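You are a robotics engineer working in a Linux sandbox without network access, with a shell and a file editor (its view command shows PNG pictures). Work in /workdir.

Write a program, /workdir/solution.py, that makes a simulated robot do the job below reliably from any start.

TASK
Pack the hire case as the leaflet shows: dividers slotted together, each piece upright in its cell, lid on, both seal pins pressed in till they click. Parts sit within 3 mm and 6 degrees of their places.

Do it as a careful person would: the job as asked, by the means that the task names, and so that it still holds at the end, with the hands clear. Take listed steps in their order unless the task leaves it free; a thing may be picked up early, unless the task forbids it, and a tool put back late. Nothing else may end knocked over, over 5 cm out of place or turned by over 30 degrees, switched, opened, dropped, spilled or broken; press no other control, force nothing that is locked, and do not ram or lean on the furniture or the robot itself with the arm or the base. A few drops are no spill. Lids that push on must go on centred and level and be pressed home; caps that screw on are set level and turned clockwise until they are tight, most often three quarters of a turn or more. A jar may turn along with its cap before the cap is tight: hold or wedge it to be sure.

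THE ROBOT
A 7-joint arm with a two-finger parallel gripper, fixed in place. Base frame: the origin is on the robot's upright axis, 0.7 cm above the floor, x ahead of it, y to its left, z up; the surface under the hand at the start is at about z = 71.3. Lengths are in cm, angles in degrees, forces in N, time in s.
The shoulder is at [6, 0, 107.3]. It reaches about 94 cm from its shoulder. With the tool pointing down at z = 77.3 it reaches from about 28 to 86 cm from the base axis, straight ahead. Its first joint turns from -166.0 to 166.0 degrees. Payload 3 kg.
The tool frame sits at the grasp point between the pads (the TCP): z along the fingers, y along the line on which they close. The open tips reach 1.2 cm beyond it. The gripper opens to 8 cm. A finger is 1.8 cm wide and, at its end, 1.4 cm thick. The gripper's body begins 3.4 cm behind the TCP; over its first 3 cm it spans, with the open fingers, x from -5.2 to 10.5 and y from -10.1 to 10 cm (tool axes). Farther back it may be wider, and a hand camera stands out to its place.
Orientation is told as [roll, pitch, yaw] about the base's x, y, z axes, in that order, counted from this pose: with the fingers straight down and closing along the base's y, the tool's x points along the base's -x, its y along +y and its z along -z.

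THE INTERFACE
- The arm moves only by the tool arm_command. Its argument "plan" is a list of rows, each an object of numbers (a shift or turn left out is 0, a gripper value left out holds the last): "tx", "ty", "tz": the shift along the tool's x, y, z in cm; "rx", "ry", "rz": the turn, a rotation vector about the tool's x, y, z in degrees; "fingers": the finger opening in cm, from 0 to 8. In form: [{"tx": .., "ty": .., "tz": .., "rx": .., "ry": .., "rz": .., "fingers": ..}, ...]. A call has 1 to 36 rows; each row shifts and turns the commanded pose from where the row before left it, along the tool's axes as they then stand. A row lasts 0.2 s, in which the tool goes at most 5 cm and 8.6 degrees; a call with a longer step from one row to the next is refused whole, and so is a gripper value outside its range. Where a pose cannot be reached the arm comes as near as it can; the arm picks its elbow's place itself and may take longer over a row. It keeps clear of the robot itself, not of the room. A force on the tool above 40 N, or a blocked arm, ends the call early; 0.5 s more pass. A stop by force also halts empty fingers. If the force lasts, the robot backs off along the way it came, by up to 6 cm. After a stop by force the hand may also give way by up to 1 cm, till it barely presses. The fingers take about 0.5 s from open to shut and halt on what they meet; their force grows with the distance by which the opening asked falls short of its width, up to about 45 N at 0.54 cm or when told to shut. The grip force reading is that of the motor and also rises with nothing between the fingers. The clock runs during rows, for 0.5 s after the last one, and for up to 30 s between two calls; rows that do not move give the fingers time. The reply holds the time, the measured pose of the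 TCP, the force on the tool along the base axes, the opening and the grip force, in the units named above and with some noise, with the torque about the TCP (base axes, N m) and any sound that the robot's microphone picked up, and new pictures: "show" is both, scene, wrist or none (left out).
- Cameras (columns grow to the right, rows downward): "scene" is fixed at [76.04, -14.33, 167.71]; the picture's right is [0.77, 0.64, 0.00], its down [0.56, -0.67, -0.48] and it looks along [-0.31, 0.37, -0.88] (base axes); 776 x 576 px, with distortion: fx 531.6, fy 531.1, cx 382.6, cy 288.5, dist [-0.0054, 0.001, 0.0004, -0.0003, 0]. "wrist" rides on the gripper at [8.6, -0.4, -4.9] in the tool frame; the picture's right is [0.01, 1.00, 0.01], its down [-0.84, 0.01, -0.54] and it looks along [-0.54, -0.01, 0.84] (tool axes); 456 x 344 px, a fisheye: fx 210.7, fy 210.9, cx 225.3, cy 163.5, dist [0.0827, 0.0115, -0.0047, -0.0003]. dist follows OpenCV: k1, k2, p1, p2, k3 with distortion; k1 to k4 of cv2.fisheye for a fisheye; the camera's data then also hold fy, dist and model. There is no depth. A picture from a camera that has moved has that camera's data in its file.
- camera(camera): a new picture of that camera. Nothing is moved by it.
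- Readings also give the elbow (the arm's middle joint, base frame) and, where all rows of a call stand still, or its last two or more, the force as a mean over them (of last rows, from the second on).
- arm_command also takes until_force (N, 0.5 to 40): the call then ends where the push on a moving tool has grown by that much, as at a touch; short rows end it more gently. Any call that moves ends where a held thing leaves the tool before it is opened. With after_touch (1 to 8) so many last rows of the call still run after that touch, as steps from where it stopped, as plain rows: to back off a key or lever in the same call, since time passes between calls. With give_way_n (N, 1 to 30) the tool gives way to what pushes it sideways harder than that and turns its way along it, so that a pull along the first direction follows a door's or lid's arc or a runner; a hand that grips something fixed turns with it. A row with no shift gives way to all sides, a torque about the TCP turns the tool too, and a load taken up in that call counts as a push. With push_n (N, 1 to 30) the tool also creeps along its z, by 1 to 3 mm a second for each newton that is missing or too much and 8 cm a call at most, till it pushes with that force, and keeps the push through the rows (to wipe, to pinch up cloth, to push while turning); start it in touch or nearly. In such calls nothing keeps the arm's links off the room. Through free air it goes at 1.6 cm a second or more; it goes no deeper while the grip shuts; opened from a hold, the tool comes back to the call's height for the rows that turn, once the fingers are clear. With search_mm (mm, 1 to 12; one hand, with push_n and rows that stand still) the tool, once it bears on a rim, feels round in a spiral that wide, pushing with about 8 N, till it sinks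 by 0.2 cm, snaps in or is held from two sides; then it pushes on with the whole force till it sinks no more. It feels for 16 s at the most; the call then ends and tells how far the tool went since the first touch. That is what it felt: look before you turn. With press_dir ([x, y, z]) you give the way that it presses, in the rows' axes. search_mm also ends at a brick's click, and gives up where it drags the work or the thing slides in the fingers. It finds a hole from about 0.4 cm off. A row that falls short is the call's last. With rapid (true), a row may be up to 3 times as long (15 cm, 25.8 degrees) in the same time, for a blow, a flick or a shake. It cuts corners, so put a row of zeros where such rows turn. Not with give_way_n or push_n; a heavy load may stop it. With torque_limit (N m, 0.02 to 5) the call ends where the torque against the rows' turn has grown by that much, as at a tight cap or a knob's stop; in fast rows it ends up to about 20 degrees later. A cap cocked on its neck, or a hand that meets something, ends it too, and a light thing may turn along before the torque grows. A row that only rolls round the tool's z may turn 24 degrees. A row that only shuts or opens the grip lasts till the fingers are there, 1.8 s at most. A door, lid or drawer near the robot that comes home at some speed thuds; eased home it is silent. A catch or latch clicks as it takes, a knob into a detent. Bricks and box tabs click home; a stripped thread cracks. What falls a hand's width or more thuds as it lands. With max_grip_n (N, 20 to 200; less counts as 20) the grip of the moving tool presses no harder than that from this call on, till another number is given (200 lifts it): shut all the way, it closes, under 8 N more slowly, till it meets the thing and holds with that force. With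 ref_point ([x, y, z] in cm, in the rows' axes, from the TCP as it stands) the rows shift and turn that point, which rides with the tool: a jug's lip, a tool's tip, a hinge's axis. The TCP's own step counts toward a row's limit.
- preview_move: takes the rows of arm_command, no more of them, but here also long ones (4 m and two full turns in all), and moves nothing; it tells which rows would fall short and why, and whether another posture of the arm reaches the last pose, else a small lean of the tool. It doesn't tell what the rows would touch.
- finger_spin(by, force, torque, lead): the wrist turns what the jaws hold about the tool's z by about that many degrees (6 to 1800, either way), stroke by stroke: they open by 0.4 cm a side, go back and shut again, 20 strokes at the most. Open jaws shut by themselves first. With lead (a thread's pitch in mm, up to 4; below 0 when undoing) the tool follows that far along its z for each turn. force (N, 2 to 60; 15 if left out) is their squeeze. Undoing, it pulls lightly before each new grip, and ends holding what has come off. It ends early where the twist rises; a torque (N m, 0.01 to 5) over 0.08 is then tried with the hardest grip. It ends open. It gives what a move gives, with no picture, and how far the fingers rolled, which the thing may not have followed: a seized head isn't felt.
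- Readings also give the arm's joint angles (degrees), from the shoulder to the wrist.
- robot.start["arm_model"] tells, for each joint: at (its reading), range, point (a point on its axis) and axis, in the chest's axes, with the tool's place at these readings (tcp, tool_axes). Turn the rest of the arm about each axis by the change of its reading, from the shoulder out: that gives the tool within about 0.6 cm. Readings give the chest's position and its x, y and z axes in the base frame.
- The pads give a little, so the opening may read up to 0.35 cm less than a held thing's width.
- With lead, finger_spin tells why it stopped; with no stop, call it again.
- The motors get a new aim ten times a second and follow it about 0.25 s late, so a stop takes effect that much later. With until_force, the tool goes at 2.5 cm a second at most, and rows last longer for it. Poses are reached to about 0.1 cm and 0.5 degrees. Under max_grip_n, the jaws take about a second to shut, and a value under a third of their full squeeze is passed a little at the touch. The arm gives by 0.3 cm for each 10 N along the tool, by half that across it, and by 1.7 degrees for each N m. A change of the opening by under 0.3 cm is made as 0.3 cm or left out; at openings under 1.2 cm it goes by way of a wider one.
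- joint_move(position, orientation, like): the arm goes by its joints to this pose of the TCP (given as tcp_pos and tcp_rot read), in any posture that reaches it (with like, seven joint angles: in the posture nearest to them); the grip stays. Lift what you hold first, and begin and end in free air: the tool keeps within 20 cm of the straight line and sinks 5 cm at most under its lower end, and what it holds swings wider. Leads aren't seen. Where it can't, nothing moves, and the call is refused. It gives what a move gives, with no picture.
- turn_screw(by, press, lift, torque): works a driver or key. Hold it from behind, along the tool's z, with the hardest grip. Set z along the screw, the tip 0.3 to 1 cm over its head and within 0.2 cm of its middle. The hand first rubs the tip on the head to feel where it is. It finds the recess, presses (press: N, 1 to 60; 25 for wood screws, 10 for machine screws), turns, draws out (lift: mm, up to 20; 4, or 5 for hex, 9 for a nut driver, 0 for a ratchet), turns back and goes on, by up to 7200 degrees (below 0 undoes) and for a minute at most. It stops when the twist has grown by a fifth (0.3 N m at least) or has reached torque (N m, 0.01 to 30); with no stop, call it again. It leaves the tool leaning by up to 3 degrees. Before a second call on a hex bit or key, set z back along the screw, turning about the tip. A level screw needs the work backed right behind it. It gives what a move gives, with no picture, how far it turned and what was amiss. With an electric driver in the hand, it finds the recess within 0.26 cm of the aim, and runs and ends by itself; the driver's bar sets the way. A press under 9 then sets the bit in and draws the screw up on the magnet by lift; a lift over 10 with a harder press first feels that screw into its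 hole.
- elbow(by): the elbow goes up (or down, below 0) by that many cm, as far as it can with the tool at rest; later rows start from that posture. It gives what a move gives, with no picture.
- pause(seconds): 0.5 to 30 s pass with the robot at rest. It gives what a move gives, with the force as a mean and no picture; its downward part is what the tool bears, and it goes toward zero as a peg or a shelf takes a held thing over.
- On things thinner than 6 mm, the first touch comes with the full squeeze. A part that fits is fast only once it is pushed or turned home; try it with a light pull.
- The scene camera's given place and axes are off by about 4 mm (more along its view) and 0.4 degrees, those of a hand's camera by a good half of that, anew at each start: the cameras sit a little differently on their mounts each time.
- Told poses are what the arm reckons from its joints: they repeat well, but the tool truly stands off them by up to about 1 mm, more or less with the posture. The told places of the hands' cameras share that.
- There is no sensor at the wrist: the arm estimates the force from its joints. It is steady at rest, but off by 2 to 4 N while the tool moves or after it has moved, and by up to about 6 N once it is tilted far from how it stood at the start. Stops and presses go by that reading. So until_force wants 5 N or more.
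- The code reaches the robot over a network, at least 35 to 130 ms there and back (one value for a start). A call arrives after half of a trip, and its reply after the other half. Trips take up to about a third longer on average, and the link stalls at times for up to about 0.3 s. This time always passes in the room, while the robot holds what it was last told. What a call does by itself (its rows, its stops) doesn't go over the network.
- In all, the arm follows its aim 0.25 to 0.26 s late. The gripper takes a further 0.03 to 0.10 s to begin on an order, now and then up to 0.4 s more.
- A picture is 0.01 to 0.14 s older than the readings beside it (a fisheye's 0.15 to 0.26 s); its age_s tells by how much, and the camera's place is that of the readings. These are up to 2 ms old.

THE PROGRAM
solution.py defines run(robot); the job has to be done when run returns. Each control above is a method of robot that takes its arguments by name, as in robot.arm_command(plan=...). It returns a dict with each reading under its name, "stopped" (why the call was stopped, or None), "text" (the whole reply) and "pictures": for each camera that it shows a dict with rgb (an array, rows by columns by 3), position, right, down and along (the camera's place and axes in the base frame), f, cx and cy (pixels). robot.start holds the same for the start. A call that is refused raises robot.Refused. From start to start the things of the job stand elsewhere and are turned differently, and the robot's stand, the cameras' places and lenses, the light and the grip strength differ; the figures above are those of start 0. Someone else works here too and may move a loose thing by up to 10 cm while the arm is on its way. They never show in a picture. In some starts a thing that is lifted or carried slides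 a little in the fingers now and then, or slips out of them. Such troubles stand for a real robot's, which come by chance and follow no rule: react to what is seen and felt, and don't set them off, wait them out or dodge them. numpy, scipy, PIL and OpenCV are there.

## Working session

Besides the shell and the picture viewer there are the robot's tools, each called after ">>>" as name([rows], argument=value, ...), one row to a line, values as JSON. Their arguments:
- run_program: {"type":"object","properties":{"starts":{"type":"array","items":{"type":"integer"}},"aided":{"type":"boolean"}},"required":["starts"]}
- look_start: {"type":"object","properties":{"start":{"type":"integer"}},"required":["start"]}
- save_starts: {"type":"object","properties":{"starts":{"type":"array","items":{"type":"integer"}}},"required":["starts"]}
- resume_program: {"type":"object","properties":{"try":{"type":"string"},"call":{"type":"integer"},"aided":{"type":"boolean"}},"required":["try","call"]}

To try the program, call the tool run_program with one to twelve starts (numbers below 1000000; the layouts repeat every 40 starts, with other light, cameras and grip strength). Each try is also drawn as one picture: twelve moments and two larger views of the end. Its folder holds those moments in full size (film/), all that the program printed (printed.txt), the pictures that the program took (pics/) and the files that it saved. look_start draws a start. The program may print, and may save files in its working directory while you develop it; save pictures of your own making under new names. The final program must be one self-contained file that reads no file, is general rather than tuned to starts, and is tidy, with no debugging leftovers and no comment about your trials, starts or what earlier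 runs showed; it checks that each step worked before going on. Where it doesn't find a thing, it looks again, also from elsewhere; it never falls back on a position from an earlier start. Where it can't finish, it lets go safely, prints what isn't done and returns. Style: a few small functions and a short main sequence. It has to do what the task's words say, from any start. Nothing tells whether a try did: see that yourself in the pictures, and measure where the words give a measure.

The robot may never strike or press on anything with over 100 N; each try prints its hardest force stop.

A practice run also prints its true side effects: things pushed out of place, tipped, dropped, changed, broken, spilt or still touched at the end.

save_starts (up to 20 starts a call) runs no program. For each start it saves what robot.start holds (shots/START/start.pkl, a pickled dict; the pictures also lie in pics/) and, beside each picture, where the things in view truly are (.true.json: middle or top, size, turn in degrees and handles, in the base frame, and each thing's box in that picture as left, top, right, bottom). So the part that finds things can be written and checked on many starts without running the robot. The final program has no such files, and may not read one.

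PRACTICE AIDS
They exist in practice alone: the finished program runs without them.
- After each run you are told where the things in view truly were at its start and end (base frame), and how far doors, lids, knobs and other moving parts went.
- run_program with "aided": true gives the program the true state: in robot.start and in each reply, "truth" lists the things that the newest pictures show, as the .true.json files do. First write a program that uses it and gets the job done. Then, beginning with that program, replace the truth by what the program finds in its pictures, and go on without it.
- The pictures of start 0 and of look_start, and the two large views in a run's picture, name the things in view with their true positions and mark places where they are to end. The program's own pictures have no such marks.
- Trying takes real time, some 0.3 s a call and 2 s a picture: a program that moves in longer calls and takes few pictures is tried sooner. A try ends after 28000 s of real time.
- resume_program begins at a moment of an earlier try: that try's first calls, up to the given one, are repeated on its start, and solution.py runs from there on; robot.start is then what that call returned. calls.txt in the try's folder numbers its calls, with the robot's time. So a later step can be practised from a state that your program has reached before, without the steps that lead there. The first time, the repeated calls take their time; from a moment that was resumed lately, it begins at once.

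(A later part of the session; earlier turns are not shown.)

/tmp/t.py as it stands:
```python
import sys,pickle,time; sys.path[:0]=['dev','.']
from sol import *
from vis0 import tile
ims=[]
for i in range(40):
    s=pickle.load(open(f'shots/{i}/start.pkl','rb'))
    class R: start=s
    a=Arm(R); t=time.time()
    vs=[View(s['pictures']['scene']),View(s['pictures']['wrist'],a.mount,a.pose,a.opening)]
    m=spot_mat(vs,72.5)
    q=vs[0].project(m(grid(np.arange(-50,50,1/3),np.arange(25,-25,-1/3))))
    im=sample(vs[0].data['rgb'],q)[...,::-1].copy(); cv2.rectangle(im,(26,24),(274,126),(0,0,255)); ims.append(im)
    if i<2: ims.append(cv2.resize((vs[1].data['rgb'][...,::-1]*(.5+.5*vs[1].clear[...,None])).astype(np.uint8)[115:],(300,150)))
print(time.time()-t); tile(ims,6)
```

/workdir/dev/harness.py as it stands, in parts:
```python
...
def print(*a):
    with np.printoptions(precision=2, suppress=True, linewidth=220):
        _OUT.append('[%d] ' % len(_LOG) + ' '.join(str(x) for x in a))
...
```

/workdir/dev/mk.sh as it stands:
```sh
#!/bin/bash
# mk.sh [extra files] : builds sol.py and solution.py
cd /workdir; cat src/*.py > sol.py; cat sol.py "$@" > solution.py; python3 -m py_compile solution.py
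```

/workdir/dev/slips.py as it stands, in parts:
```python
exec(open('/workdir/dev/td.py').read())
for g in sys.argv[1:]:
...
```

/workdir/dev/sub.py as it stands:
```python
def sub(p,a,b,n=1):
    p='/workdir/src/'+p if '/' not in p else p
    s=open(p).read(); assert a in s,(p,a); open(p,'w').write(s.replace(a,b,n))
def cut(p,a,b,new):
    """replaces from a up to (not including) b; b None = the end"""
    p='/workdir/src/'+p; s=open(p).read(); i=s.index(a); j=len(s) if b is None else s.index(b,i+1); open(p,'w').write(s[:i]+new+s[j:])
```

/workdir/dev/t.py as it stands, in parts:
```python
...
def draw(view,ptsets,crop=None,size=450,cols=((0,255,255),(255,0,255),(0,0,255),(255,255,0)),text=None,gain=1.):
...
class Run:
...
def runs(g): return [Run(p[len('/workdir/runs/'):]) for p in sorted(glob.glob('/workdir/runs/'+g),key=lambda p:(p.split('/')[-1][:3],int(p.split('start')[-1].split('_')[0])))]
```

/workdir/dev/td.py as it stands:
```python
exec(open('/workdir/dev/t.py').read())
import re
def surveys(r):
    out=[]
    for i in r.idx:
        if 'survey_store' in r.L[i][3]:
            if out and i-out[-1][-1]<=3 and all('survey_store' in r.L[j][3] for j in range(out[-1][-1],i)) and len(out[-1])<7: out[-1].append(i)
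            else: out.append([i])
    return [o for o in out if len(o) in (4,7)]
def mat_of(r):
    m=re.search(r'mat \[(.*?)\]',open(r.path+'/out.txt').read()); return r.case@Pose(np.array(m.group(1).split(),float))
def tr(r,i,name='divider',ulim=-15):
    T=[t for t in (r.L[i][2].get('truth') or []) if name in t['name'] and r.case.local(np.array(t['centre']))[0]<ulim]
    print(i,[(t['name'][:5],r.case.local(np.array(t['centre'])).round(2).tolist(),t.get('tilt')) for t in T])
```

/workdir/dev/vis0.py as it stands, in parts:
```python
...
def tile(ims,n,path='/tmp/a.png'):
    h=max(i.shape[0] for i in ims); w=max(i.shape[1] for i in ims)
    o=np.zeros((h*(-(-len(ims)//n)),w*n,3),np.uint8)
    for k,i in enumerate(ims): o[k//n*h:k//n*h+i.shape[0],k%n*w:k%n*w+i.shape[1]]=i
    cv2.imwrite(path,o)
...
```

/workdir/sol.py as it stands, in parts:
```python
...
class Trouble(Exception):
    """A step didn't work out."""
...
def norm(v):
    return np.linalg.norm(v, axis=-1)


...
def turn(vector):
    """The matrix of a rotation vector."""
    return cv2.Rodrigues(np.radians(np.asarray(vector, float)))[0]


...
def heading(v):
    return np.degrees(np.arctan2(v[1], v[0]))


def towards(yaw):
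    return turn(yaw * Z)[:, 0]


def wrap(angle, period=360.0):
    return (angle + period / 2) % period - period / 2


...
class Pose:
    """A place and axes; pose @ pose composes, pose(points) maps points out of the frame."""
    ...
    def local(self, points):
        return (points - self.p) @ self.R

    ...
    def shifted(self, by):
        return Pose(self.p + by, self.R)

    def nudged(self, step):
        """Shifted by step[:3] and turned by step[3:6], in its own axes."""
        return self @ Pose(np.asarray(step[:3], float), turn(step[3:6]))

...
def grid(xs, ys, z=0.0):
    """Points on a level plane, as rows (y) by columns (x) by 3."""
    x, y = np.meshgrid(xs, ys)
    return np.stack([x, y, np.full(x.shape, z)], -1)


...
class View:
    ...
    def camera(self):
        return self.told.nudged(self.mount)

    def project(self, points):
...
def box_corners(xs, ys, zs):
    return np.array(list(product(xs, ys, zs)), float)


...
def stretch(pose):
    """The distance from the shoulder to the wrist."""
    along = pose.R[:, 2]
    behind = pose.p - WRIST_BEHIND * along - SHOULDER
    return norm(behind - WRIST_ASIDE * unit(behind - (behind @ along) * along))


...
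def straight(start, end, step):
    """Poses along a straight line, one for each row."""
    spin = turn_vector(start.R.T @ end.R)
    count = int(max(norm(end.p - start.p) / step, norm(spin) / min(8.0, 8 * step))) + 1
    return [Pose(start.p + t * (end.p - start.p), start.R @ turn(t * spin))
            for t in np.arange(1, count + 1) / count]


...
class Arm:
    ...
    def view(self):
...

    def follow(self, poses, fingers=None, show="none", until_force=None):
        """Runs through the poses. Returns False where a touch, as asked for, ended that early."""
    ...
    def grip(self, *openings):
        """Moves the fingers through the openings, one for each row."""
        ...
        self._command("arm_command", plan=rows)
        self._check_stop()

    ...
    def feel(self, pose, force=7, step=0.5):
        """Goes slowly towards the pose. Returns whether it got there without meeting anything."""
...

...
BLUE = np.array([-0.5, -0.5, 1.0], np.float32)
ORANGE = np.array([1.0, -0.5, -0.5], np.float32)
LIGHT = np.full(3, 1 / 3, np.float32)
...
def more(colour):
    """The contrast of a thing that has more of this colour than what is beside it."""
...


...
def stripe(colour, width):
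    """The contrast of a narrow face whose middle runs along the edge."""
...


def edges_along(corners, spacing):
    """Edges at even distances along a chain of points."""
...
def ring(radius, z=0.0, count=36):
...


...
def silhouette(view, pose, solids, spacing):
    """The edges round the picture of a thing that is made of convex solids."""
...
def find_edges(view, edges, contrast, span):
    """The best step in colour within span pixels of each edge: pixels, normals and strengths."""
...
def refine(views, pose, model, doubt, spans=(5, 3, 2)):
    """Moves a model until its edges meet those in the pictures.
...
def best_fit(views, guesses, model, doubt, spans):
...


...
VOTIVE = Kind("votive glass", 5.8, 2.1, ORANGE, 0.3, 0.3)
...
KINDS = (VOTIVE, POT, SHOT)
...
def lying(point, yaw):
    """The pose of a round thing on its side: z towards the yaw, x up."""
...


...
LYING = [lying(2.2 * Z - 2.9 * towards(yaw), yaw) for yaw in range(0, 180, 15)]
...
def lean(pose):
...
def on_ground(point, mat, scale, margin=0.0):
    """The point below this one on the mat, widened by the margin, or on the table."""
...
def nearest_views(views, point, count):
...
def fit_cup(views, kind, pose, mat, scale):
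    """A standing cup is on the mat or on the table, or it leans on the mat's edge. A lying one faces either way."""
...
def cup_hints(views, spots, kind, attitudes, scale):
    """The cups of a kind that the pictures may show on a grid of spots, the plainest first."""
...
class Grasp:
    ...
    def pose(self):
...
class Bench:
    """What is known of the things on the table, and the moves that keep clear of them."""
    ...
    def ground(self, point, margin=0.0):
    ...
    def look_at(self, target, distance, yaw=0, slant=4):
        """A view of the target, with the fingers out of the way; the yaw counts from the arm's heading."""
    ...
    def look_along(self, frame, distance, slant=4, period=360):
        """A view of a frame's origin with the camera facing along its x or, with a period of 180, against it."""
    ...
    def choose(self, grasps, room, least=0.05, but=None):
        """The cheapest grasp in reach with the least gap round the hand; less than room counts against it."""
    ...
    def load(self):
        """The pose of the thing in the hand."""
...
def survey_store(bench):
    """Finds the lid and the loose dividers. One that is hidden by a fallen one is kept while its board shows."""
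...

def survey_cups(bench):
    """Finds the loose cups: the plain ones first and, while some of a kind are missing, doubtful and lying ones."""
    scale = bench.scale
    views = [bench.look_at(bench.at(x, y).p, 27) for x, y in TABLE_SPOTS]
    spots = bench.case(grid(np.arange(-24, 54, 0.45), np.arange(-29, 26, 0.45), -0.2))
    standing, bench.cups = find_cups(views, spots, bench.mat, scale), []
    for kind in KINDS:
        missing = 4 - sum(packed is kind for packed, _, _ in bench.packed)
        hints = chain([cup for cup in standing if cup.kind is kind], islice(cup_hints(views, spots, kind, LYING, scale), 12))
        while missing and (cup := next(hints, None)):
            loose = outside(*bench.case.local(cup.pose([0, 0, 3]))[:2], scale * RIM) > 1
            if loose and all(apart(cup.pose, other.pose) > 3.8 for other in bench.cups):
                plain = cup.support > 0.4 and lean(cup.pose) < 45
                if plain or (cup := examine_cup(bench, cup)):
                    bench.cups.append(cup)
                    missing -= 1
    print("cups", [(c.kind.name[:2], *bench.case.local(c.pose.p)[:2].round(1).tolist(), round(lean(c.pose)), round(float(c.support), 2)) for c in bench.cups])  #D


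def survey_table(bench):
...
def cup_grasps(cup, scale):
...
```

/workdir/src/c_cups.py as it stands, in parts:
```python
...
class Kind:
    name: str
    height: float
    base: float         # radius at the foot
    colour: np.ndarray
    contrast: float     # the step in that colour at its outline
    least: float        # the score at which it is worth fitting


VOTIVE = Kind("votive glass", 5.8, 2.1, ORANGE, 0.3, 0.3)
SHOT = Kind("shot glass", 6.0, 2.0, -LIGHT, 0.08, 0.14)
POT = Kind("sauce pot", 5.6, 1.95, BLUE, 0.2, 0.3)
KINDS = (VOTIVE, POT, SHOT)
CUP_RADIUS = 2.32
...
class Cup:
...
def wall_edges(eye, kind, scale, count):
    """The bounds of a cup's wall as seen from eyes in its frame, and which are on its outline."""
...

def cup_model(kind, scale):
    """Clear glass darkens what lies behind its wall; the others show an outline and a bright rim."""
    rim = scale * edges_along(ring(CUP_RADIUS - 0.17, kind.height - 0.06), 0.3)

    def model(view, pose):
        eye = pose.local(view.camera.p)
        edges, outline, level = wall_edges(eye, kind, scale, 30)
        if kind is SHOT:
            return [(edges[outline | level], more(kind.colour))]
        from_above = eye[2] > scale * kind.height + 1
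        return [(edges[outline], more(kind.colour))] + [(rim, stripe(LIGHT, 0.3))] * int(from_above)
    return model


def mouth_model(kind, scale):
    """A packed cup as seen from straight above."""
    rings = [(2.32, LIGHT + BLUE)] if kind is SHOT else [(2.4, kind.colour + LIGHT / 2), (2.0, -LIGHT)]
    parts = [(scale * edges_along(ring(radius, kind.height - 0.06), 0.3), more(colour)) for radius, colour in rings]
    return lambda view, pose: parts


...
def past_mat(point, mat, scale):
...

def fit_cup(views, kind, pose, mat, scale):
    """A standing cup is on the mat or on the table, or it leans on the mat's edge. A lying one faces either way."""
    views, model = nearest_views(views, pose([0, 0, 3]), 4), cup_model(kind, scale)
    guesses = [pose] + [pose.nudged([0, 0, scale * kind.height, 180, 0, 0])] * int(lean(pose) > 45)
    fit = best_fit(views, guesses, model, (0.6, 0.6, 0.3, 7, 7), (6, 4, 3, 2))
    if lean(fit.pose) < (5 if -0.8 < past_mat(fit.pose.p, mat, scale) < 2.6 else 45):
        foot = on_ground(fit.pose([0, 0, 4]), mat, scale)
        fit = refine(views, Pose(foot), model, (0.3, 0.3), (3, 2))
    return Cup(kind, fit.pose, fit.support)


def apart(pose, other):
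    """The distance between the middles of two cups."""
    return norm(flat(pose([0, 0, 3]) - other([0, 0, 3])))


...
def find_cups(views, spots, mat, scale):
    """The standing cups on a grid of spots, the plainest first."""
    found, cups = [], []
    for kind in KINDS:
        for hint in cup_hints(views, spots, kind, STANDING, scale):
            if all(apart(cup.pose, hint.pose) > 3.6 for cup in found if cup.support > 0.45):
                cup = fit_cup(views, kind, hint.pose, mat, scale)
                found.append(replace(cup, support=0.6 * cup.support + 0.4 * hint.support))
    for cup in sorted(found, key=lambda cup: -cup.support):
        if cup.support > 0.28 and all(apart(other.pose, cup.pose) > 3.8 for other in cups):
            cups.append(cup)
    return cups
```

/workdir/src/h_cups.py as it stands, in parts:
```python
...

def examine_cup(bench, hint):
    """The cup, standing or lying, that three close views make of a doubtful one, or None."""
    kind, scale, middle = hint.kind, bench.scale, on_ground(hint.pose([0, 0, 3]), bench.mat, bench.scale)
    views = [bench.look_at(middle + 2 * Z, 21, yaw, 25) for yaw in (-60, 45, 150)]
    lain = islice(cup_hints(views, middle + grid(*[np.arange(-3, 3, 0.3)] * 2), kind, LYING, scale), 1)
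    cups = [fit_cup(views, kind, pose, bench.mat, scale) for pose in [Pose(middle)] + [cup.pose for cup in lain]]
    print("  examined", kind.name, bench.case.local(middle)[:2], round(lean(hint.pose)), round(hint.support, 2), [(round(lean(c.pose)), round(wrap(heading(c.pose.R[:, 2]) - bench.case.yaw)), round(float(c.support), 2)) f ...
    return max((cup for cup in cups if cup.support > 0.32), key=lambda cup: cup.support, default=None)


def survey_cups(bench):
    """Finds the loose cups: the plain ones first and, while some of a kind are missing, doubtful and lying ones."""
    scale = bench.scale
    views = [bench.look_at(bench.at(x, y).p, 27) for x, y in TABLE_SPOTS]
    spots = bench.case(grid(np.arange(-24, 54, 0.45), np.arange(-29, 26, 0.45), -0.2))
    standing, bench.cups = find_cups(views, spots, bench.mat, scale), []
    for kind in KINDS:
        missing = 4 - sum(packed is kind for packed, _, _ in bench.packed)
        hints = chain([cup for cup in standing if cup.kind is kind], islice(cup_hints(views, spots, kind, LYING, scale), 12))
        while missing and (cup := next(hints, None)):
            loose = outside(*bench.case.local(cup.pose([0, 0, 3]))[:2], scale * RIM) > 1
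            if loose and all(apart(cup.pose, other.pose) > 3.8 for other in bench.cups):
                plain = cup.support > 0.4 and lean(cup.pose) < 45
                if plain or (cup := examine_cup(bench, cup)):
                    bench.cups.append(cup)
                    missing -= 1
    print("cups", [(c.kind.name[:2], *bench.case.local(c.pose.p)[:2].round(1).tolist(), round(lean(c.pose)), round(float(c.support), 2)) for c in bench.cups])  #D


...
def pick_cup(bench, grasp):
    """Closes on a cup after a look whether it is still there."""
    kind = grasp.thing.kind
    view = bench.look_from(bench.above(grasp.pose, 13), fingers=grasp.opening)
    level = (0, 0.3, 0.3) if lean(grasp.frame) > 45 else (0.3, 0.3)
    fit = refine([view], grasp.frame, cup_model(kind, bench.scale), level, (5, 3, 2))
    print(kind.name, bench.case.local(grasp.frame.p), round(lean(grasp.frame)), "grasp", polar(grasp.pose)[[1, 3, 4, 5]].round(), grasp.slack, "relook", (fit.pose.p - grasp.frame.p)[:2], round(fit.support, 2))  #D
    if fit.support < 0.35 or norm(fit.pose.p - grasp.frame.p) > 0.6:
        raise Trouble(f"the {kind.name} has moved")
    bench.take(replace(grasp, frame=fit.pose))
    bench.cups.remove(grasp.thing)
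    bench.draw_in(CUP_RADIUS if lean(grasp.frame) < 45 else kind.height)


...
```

View /tmp/a.png

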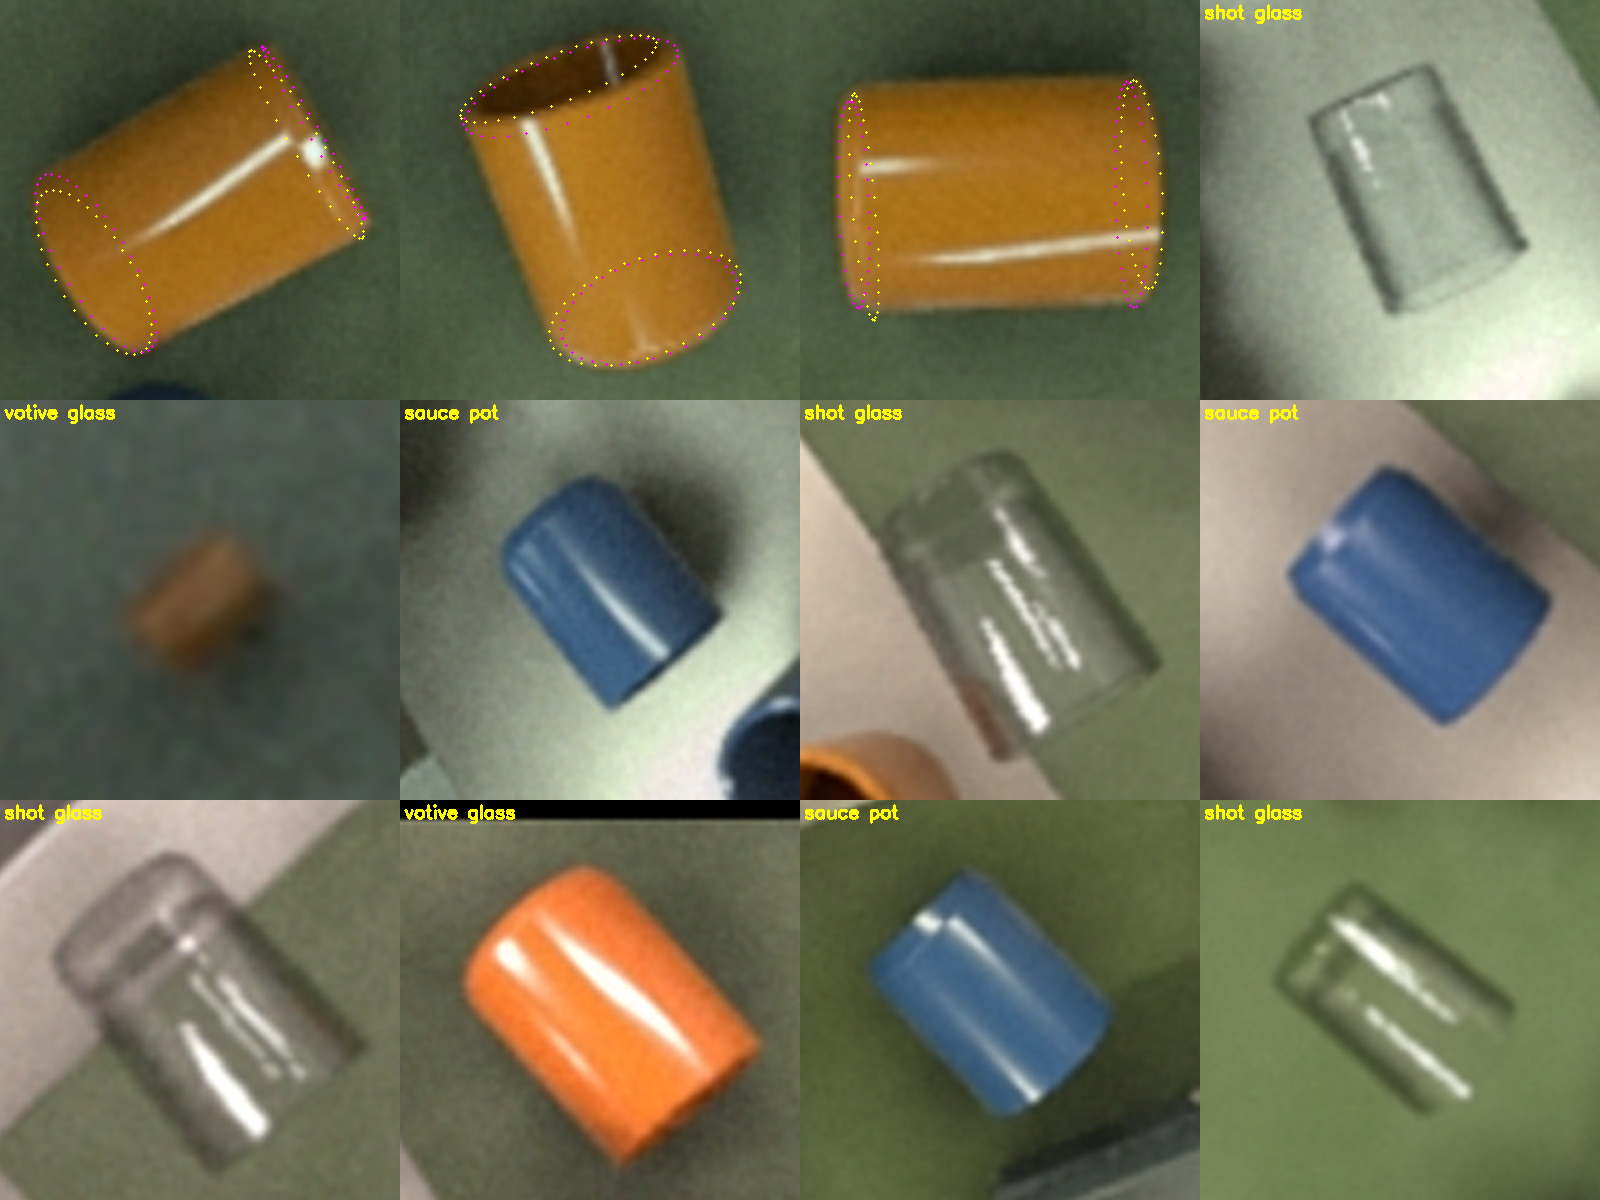

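```bash
cd /workdir && cat > /tmp/a.py <<'E'
exec(open('/workdir/dev/td.py').read())
def profile(V,pose,kind,s):
    zs=np.arange(-.1,kind.height+.2,.15); out=[]
    for v in V:
        eye=pose.local(v.camera.p); f=np.arctan2(eye[1],eye[0]); g=np.arccos(2.2*s/norm(eye[:2])); w=[]
        for sd in (1,-1):
            a=f+sd*g; d=np.array([np.cos(a),np.sin(a),0])
            E=np.stack([s*(2.2*d+zs[:,None]*Z),s*(2.2*d+(zs[:,None]+.05*sd)*Z)],1)
            q,n,st=find_edges(v,pose(E),more(kind.colour),6)
            q0=v.project(pose(E[:,0])); q1=v.project(pose(E[:,0]+s*d))
            w.append(2.2+((q-q0)*n).sum(1)/((q1-q0)*n).sum(1))
        out.append(np.mean(w,0))
    return zs,np.median(out,0)
np.set_printoptions(precision=2)
r=Run('021_start25'); s=r.scale; mat=mat_of(r)
V=[r.view(i) for i in (186,187,188)]
middle=r.case([26.36,-.11,0])
h=next(cup_hints(V,middle+grid(*[np.arange(-3,3,.3)]*2),VOTIVE,LYING,s))
c=fit_cup(V,VOTIVE,h.pose,mat,s); print(profile(V,c.pose,VOTIVE,s)[1])
D=[('021_start25',(186,187,188),VOTIVE.name,c.pose.p,c.pose.R)]
for r in runs('017*'):
    sv=[j for j in r.idx if 'survey_cups' in r.L[j][3]][-6:]
    if not sv: continue
    s=r.scale; mat=r.case.nudged([-2.45*s,-4.32*s,0,0,0,0])
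    T={}
    for j in sv:
        for t in r.L[j][2]['truth']:
            if ('glass' in t['name'] or 'pot' in t['name']) and t.get('tilt',0)>45 and t['centre'][2]>50: T[tuple(np.round(t['centre']))]=t
    for t in T.values():
        cc=np.array(t['centre']); A=[r.view(j) for j in sv]; V=nearest_views(A,cc,2); kind=[k for k in KINDS if k.name==t['name']][0]
        h=next(cup_hints(V,on_ground(cc,mat,s)+grid(*[np.arange(-1,1,.3)]*2),kind,LYING,s),None)
        if not h: print('none',r.path,t['name']); continue
        c=fit_cup(V,kind,h.pose,mat,s)
        print(r.path[-8:],t['name'],(c.pose([0,0,s*kind.height/2])-cc),round(lean(c.pose)),round(c.support,2)); print(profile(V,c.pose,kind,s)[1][1::2])
        D.append((r.path[14:],[sv[A.index(v)] for v in V],kind.name,c.pose.p,c.pose.R))
pickle.dump(D,open('/workdir/dev/lying.pkl','wb'))
print(t)
E
python3 /tmp/a.py
```

```text
[2.11 2.16 2.21 2.24 2.27 2.27 2.27 2.28 2.28 2.27 2.26 2.26 2.27 2.26 2.27 2.29 2.28 2.17 2.21 2.27 2.26 2.27 2.3  2.3  2.27 2.27 2.26 2.25 2.25 2.25 2.27 2.28 2.26 2.25 2.26 2.27 2.26 2.25 2.23
 2.21 2.17]
7_start1 shot glass [ 0.79  0.71 -0.45] 87 0.48
[2.06 2.06 2.08 2.07 2.09 2.12 2.12 2.11 2.13 2.15 2.18 2.19 2.19 2.2  2.21 2.21 2.24 2.21 2.27 2.   2.48]
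7_start1 sauce pot [ 0.02 -0.03 -0.17] 97 0.67
[1.8  1.88 1.99 2.05 2.04 2.06 2.06 2.08 2.12 2.12 2.15 2.12 2.13 2.14 2.17 2.18 2.16 2.15 2.14 2.14]
7_start2 shot glass [-0.35 -0.26 -0.13] 100 0.39
[1.66 1.87 1.94 1.99 2.01 2.02 2.04 2.06 2.09 2.12 2.14 2.15 2.16 2.18 1.97 1.98 2.   2.01 2.03 2.05 2.08]
7_start2 sauce pot [ 0.24  0.12 -0.08] 99 0.65
[2.02 2.08 2.11 2.12 2.13 2.12 2.12 2.11 2.11 2.1  2.1  2.09 2.08 2.09 2.08 2.07 2.06 2.05 2.01 1.94]
7_start7 shot glass [ 0.07  0.11 -0.02] 85 0.54
[1.98 2.04 2.05 2.03 2.01 2.05 2.07 2.1  2.11 2.34 2.35 2.35 2.36 2.37 2.38 2.37 2.38 2.37 2.38 2.38 2.34]
7_start7 votive glass [0.08 0.14 0.58] 94 0.51
[2.11 2.24 2.27 2.26 2.29 2.31 2.31 2.34 2.34 2.34 2.35 2.34 2.34 2.34 2.33 2.32 2.32 2.31 2.27 2.21]
7_start9 sauce pot [ 0.04 -0.18  0.08] 88 0.5
[1.9  2.04 2.15 2.18 2.19 2.21 2.21 2.23 2.22 2.23 2.24 2.24 2.24 2.25 2.25 2.25 2.25 2.26 2.25 2.22]
_start13 shot glass [-0.03  0.25 -0.09] 87 0.48
[2.03 2.06 2.06 2.05 2.05 2.06 2.08 2.09 2.12 2.14 2.15 2.17 2.19 2.19 2.2  2.22 2.24 2.26 2.28 2.27 2.24]
_start13 sauce pot [-0.    0.34  0.58] 99 0.64
[1.98 2.05 2.07 2.1  2.1  2.09 2.07 2.08 2.08 2.06 2.06 2.05 2.05 2.05 2.05 2.04 2.02 1.99 1.94 1.85]
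_start15 shot glass [-0.95 -0.21  0.45] 85 0.21
[2.25 2.25 2.23 2.52 2.45 2.39 1.93 1.88 1.87 1.86 2.06 2.04 2.28 2.27 2.03 2.02 2.31 2.28 1.87 1.87 2.29]
_start16 votive glass [0.04 0.01 0.21] 96 0.7
[2.11 2.21 2.24 2.21 2.23 2.3  2.32 2.32 2.3  2.3  2.31 2.35 2.25 2.28 2.27 2.33 2.32 2.26 2.23 2.2 ]
_start17 shot glass [-0.14 -0.17 -0.26] 84 0.58
[1.93 2.   2.04 2.06 2.07 2.07 2.07 2.09 2.1  2.11 2.13 2.14 2.15 2.19 2.12 2.15 2.23 2.32 2.4  2.17 2.21]
_start17 votive glass [-0.15 -0.14  0.14] 91 0.51
[2.11 2.23 2.28 2.33 2.34 2.35 2.36 2.31 2.31 2.38 2.31 2.39 2.39 2.38 2.39 2.39 2.4  2.38 2.33 2.32]
_start17 sauce pot [-0.14 -0.01  0.11] 96 0.83
[1.86 1.97 2.08 2.12 2.14 2.15 2.15 2.16 2.17 2.18 2.19 2.2  2.21 2.22 2.22 2.22 2.23 2.23 2.22 2.15]
_start18 shot glass [ 0.82  0.16 -0.12] 87 0.41
[2.05 2.04 2.05 2.06 2.07 2.09 2.09 2.09 2.06 2.07 2.07 2.07 2.09 2.14 2.13 2.15 2.27 2.26 2.22 2.21 2.19]
_start18 votive glass [ 0.12 -0.03 -0.14] 92 0.81
[2.07 2.08 2.12 2.17 2.18 2.17 2.2  2.17 2.17 2.16 2.18 2.18 2.32 2.33 2.23 2.27 2.29 2.3  2.29 2.26]
_start18 sauce pot [-0.05 -0.1   0.27] 92 0.72
[2.04 2.11 2.16 2.18 2.19 2.2  2.22 2.21 2.19 2.2  2.23 2.25 2.26 2.26 2.26 2.24 2.23 2.24 2.23 2.2 ]
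_start25 votive glass [0.18 0.18 0.28] 95 0.69
[2.03 2.21 2.22 2.25 2.26 2.25 2.28 2.26 2.23 2.27 2.43 2.37 2.26 2.38 2.41 2.41 2.4  2.2  2.32 2.2 ]
_start25 sauce pot [-0.02 -0.07  0.19] 97 0.68
[1.79 1.94 2.08 2.14 2.16 2.18 2.18 2.19 2.21 2.22 2.23 2.23 2.24 2.25 2.26 2.28 2.28 2.27 2.25 2.18]
{'name': 'sauce pot', 'centre': [56.4, 4.0, 74.8], 'size': [4.7, 4.7, 5.7], 'yaw': 137.0, 'tilt': 88, 'foot_top_z': [71.6, 77.9]}
```

```bash
cd /workdir && cat > /tmp/e.py <<'E'
exec(open('/workdir/dev/sub.py').read())
sub('c_cups.py','''    base: float         # radius at the foot
''','''    base: float         # radius at the foot
    belly: float        # radius over the foot's chamfer
''')
sub('c_cups.py','5.8, 2.1, ORANGE','5.8, 2.1, 2.28, ORANGE')
sub('c_cups.py','6.0, 2.0, -LIGHT','6.0, 2.0, 2.03, -LIGHT')
sub('c_cups.py','5.6, 1.95, BLUE','5.6, 1.95, 2.13, BLUE')
cut('c_cups.py','def cup_model','def mouth_model','''def standing_model(kind, scale):
    """Clear glass darkens what lies behind its wall; the others show an outline and a bright rim."""
    rim = scale * edges_along(ring(CUP_RADIUS - 0.17, kind.height - 0.06), 0.3)

    def model(view, pose):
        eye = pose.local(view.camera.p)
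        edges, outline, level = wall_edges(eye, kind, scale, 30)
        if kind is SHOT:
            return [(edges[outline | level], more(kind.colour))]
        return [(edges[outline], more(kind.colour)), (rim, stripe(LIGHT, 0.3))]
    return model


def lying_model(kind, scale):
    """A lying cup shows its outline and, unless it is clear, a dark mouth."""
    solid = scale * np.vstack([ring(kind.base - 0.1), ring(kind.belly, 0.55), ring(CUP_RADIUS - 0.03, kind.height)])
    mouth = scale * edges_along(ring(2.0, kind.height), 0.25)

    def model(view, pose):
        looks_in = kind is not SHOT and pose.local(view.camera.p)[2] > kind.height + 6
        return [(silhouette(view, pose, [solid], 0.4), more(kind.colour))] + [(mouth, more(-LIGHT))] * int(looks_in)
    return model


''')
cut('c_cups.py','def fit_cup','def apart','''def fit_standing(views, kind, pose, mat, scale):
    """A standing cup is on the mat or on the table, or it leans on the mat's edge."""
    views, model = nearest_views(views, pose([0, 0, 3]), 4), standing_model(kind, scale)
    fit = refine(views, pose, model, (0.6, 0.6, 0.3, 7, 7), (6, 4, 3, 2))
    if not 5 < lean(fit.pose) < 25 or not -0.8 < past_mat(fit.pose.p, mat, scale) < 2.6:
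        fit = refine(views, Pose(on_ground(fit.pose([0, 0, 4]), mat, scale)), model, (0.3, 0.3), (3, 2))
    return Cup(kind, fit.pose, fit.support)


def fit_lying(views, kind, pose, scale):
    """The better fit of a lying cup, facing either way."""
    guesses = [pose, pose.nudged([0, 0, scale * kind.height, 180, 0, 0])]
    fit = best_fit(views, guesses, lying_model(kind, scale), (0.2, 0.6, 0.6, 7, 2), (6, 4, 3, 2))
    return Cup(kind, fit.pose, fit.support)


''')
sub('c_cups.py','cup = fit_cup(views','cup = fit_standing(views')
cut('h_cups.py','def examine_cup','def survey_cups','''def examine_cup(bench, hint):
    """The cup that close views make of a doubtful one, or None. A lying one is looked at from both ends as well."""
    kind, scale, middle = hint.kind, bench.scale, bench.ground(hint.pose([0, 0, 3]))
    views = [bench.look_at(middle + 2 * Z, 21, yaw, 25) for yaw in (-60, 45, 150)]
    lain = islice(cup_hints(views, middle + grid(*[np.arange(-3, 3, 0.3)] * 2), kind, LYING, scale), 1)
    cups = [fit_standing(views, kind, Pose(middle), bench.mat, scale)] + [fit_lying(views, kind, c.pose, scale) for c in lain]
    print("  examined", kind.name, bench.case.local(middle)[:2], round(lean(hint.pose)), round(hint.support, 2), [(round(lean(c.pose)), round(wrap(heading(c.pose.R[:, 2]) - bench.case.yaw)), round(float(c.support), 2)) for c in cups])  #D
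    cup = max(cups, key=lambda cup: cup.support)
    if lean(cup.pose) > 45 and cup.support > 0.28:
        ends = [Pose(cup.pose([0, 0, 3]), turn((heading(cup.pose.R[:, 2]) + yaw) * Z)) for yaw in (0, 180)]
        cup = fit_lying(views + [bench.look_along(end, 21, 42) for end in ends], kind, cup.pose, scale)
        print("  ends", bench.case.local(cup.pose.p), round(lean(cup.pose)), round(wrap(heading(cup.pose.R[:, 2]) - bench.case.yaw)), round(float(cup.support), 2))  #D
    return cup if cup.support > 0.32 else None


''')
sub('h_cups.py','''    level = (0, 0.3, 0.3) if lean(grasp.frame) > 45 else (0.3, 0.3)
    fit = refine([view], grasp.frame, cup_model(kind, bench.scale), level, (5, 3, 2))''','''    model, level = (lying_model, (0, 0.3, 0.3)) if lean(grasp.frame) > 45 else (standing_model, (0.3, 0.3))
    fit = refine([view], grasp.frame, model(kind, bench.scale), level, (5, 3, 2))''')
E
python3 /tmp/e.py && dev/mk.sh && cat > /tmp/a.py <<'E'
exec(open('/workdir/dev/td.py').read())
np.set_printoptions(precision=2)
ims=[]
for path,idx,name,p,R in pickle.load(open('/workdir/dev/lying.pkl','rb')):
    r=Run(path); V=[r.view(i) for i in idx]; kind=[k for k in KINDS if k.name==name][0]; s=r.scale
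    P=Pose(p,R); mid=P([0,0,2.9]); yaw=heading(R[:,2]); P=lying(mid-2.9*towards(yaw),yaw)
    F=[refine(V,g,lying_model(kind,s),(0.2, 0.6, 0.6, 7, 2), (6, 4, 3, 2)) for g in (P,P.nudged([0, 0, s * kind.height, 180, 0, 0]))]
    print(path,name,[(round(lean(f.pose)),round(f.support,2)) for f in F])
    f=max(F,key=lambda f:f.support)
    ims.append(draw(V[0],[f.pose(s*ring(2.3,kind.height)),f.pose(s*ring(.2,0))],mid+box_corners(*[(-3,3)]*3),260))
tile(ims,5)
r=Run('020_start17');V=[r.view(i) for i in (206,207,208)]
c=fit_standing(V,SHOT,Pose(r.case([13.55,14.69,-.6])),mat_of(r),r.scale); print(r.case.local(c.pose.p),lean(c.pose),c.support); tr(r,208,'shot',99)
E
python3 /tmp/a.py
```

```text
021_start25 votive glass [(90, np.float64(0.82)), (89, np.float64(0.71))]
017_start1 shot glass [(89, np.float64(0.55)), (91, np.float64(0.38))]
017_start1 sauce pot [(92, np.float64(0.74)), (95, np.float64(0.55))]
017_start2 shot glass [(87, np.float64(0.74)), (92, np.float64(0.58))]
017_start2 sauce pot [(95, np.float64(0.73)), (88, np.float64(0.69))]
017_start7 shot glass [(88, np.float64(0.88)), (92, np.float64(0.56))]
017_start7 votive glass [(93, np.float64(0.64)), (88, np.float64(0.7))]
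017_start9 sauce pot [(89, np.float64(0.98)), (90, np.float64(0.71))]
017_start13 shot glass [(88, np.float64(0.84)), (92, np.float64(0.56))]
017_start13 sauce pot [(94, np.float64(0.6)), (90, np.float64(0.74))]
017_start15 shot glass [(87, np.float64(0.22)), (89, np.float64(0.22))]
017_start16 votive glass [(91, np.float64(0.86)), (91, np.float64(0.84))]
017_start17 shot glass [(88, np.float64(0.87)), (91, np.float64(0.48))]
017_start17 votive glass [(90, np.float64(0.72)), (92, np.float64(0.57))]
017_start17 sauce pot [(92, np.float64(0.93)), (87, np.float64(0.67))]
017_start18 shot glass [(90, np.float64(0.52)), (92, np.float64(0.39))]
017_start18 votive glass [(91, np.float64(0.77)), (90, np.float64(0.68))]
017_start18 sauce pot [(88, np.float64(1.0)), (97, np.float64(0.58))]
017_start25 votive glass [(90, np.float64(0.8)), (90, np.float64(0.85))]
017_start25 sauce pot [(91, np.float64(0.97)), (93, np.float64(0.74))]
[13.66 13.71 -0.36] 11.323113730134473 0.42916666666666664
208 [('shot ', [34.0, 7.26, 3.07], 0), ('shot ', [29.44, -13.08, 3.07], 0), ('shot ', [13.69, 14.31, 2.87], 12), ('shot ', [19.29, 10.55, 3.07], 0)]
```

View /tmp/a.png

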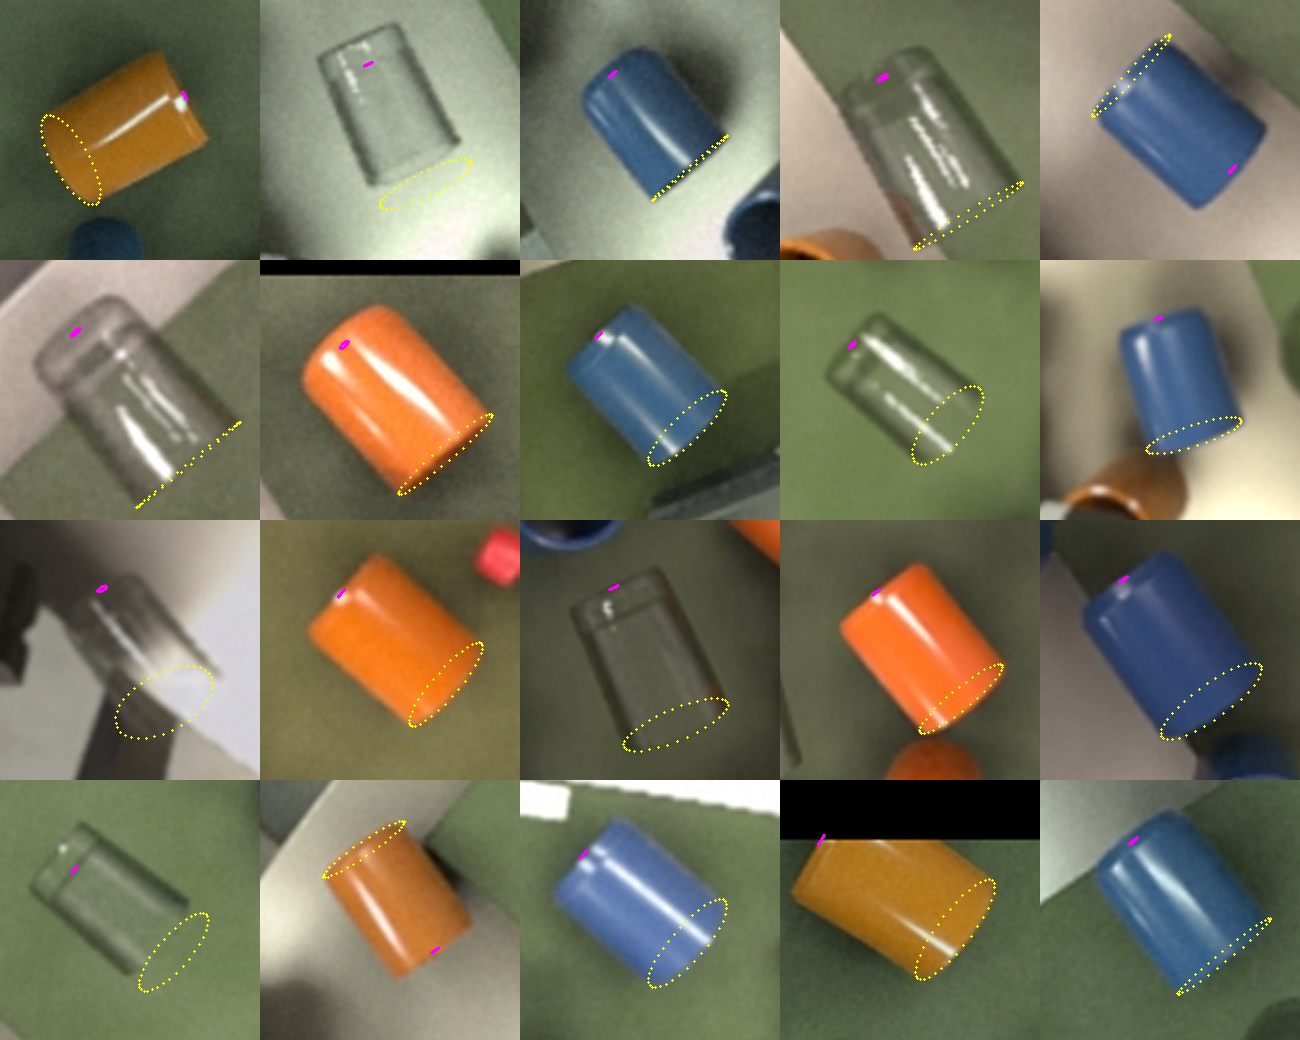

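```bash
cd /workdir && cat > /tmp/e.py <<'E'
exec(open('/workdir/dev/sub.py').read())
sub('c_cups.py','''    guesses = [pose, pose.nudged([0, 0, scale * kind.height, 180, 0, 0])]
''','''    guesses = [pose.nudged([0, 0, z + flip * scale * kind.height, 180 * flip, 0, 0]) for flip in (0, 1) for z in (0, 1, -1)]
''')
E
python3 /tmp/e.py; cat > dev/inj_cups.py <<'E'

# ---- dev: no dividers; one tipped cup per kind; lid and pins dropped
_lift = Bench.lift; _count = {}
def _rng(bench):
    if not hasattr(bench, "rng"): bench.rng = np.random.default_rng(int(abs(bench.arm.robot.start["tcp_pos"][0]) * 1000) + SEED)
    return bench.rng
def _drop(bench, h):
    rng, arm = _rng(bench), bench.arm
    arm.follow(straight(arm.aim, arm.aim.shifted(h * Z).nudged([0, rng.normal() * .2, 0, rng.normal() * 2, rng.normal() * 2, rng.normal() * 1]), 1))
    arm.grip(4)
def lift(bench):
    _lift(bench); arm = bench.arm; thing = bench.held.thing; rng = _rng(bench)
    key = thing.kind.name if isinstance(thing, Cup) else "pin"
    n = _count[key] = _count.get(key, -1) + 1
    if n == 0 or key == "pin" and n == 3:
        if isinstance(thing, Cup):
            arm.feel(Pose(arm.aim.p - 2.2 * Z, min((arm.aim.R @ turn(a * Y) for a in (45, -40)), key=lambda R: stretch(Pose(arm.aim.p, R)))), step=1); arm.grip(8)
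        else: _drop(bench, rng.uniform(-1, 5))
        bench.held = None; print("DROP", key, n)
        raise Trouble("dropped")
Bench.lift = lift
_choose_cup = choose_cup
def choose_cup(bench, kind):
    if not bench.cups: survey_table(bench)
    C = [c for c in bench.cups if c.kind is kind]
    best = max(C, key=lambda c: lean(c.pose) - norm(bench.case.local(c.pose.p) - [24, -3, 0]))
    with suppress(NoRoom): return bench.choose(list(cup_grasps(best, bench.scale)), 1.2)
    return _choose_cup(bench, kind)
def pack_dividers(bench): survey_store(bench)
CUP_PLACES = CUP_PLACES[::4]
_take_lid = take_lid
def take_lid(bench):
    _take_lid(bench)
    if "lid" not in _count:
        _count["lid"] = 1; _drop(bench, -14.5 + _rng(bench).uniform(4.5, 8)); bench.held = None; print("DROP lid"); raise Trouble("dropped")
SEED = 0
LIMIT = 600
E
dev/mk.sh dev/inj_cups.py dev/harness.py
```

```text
(no output)
```

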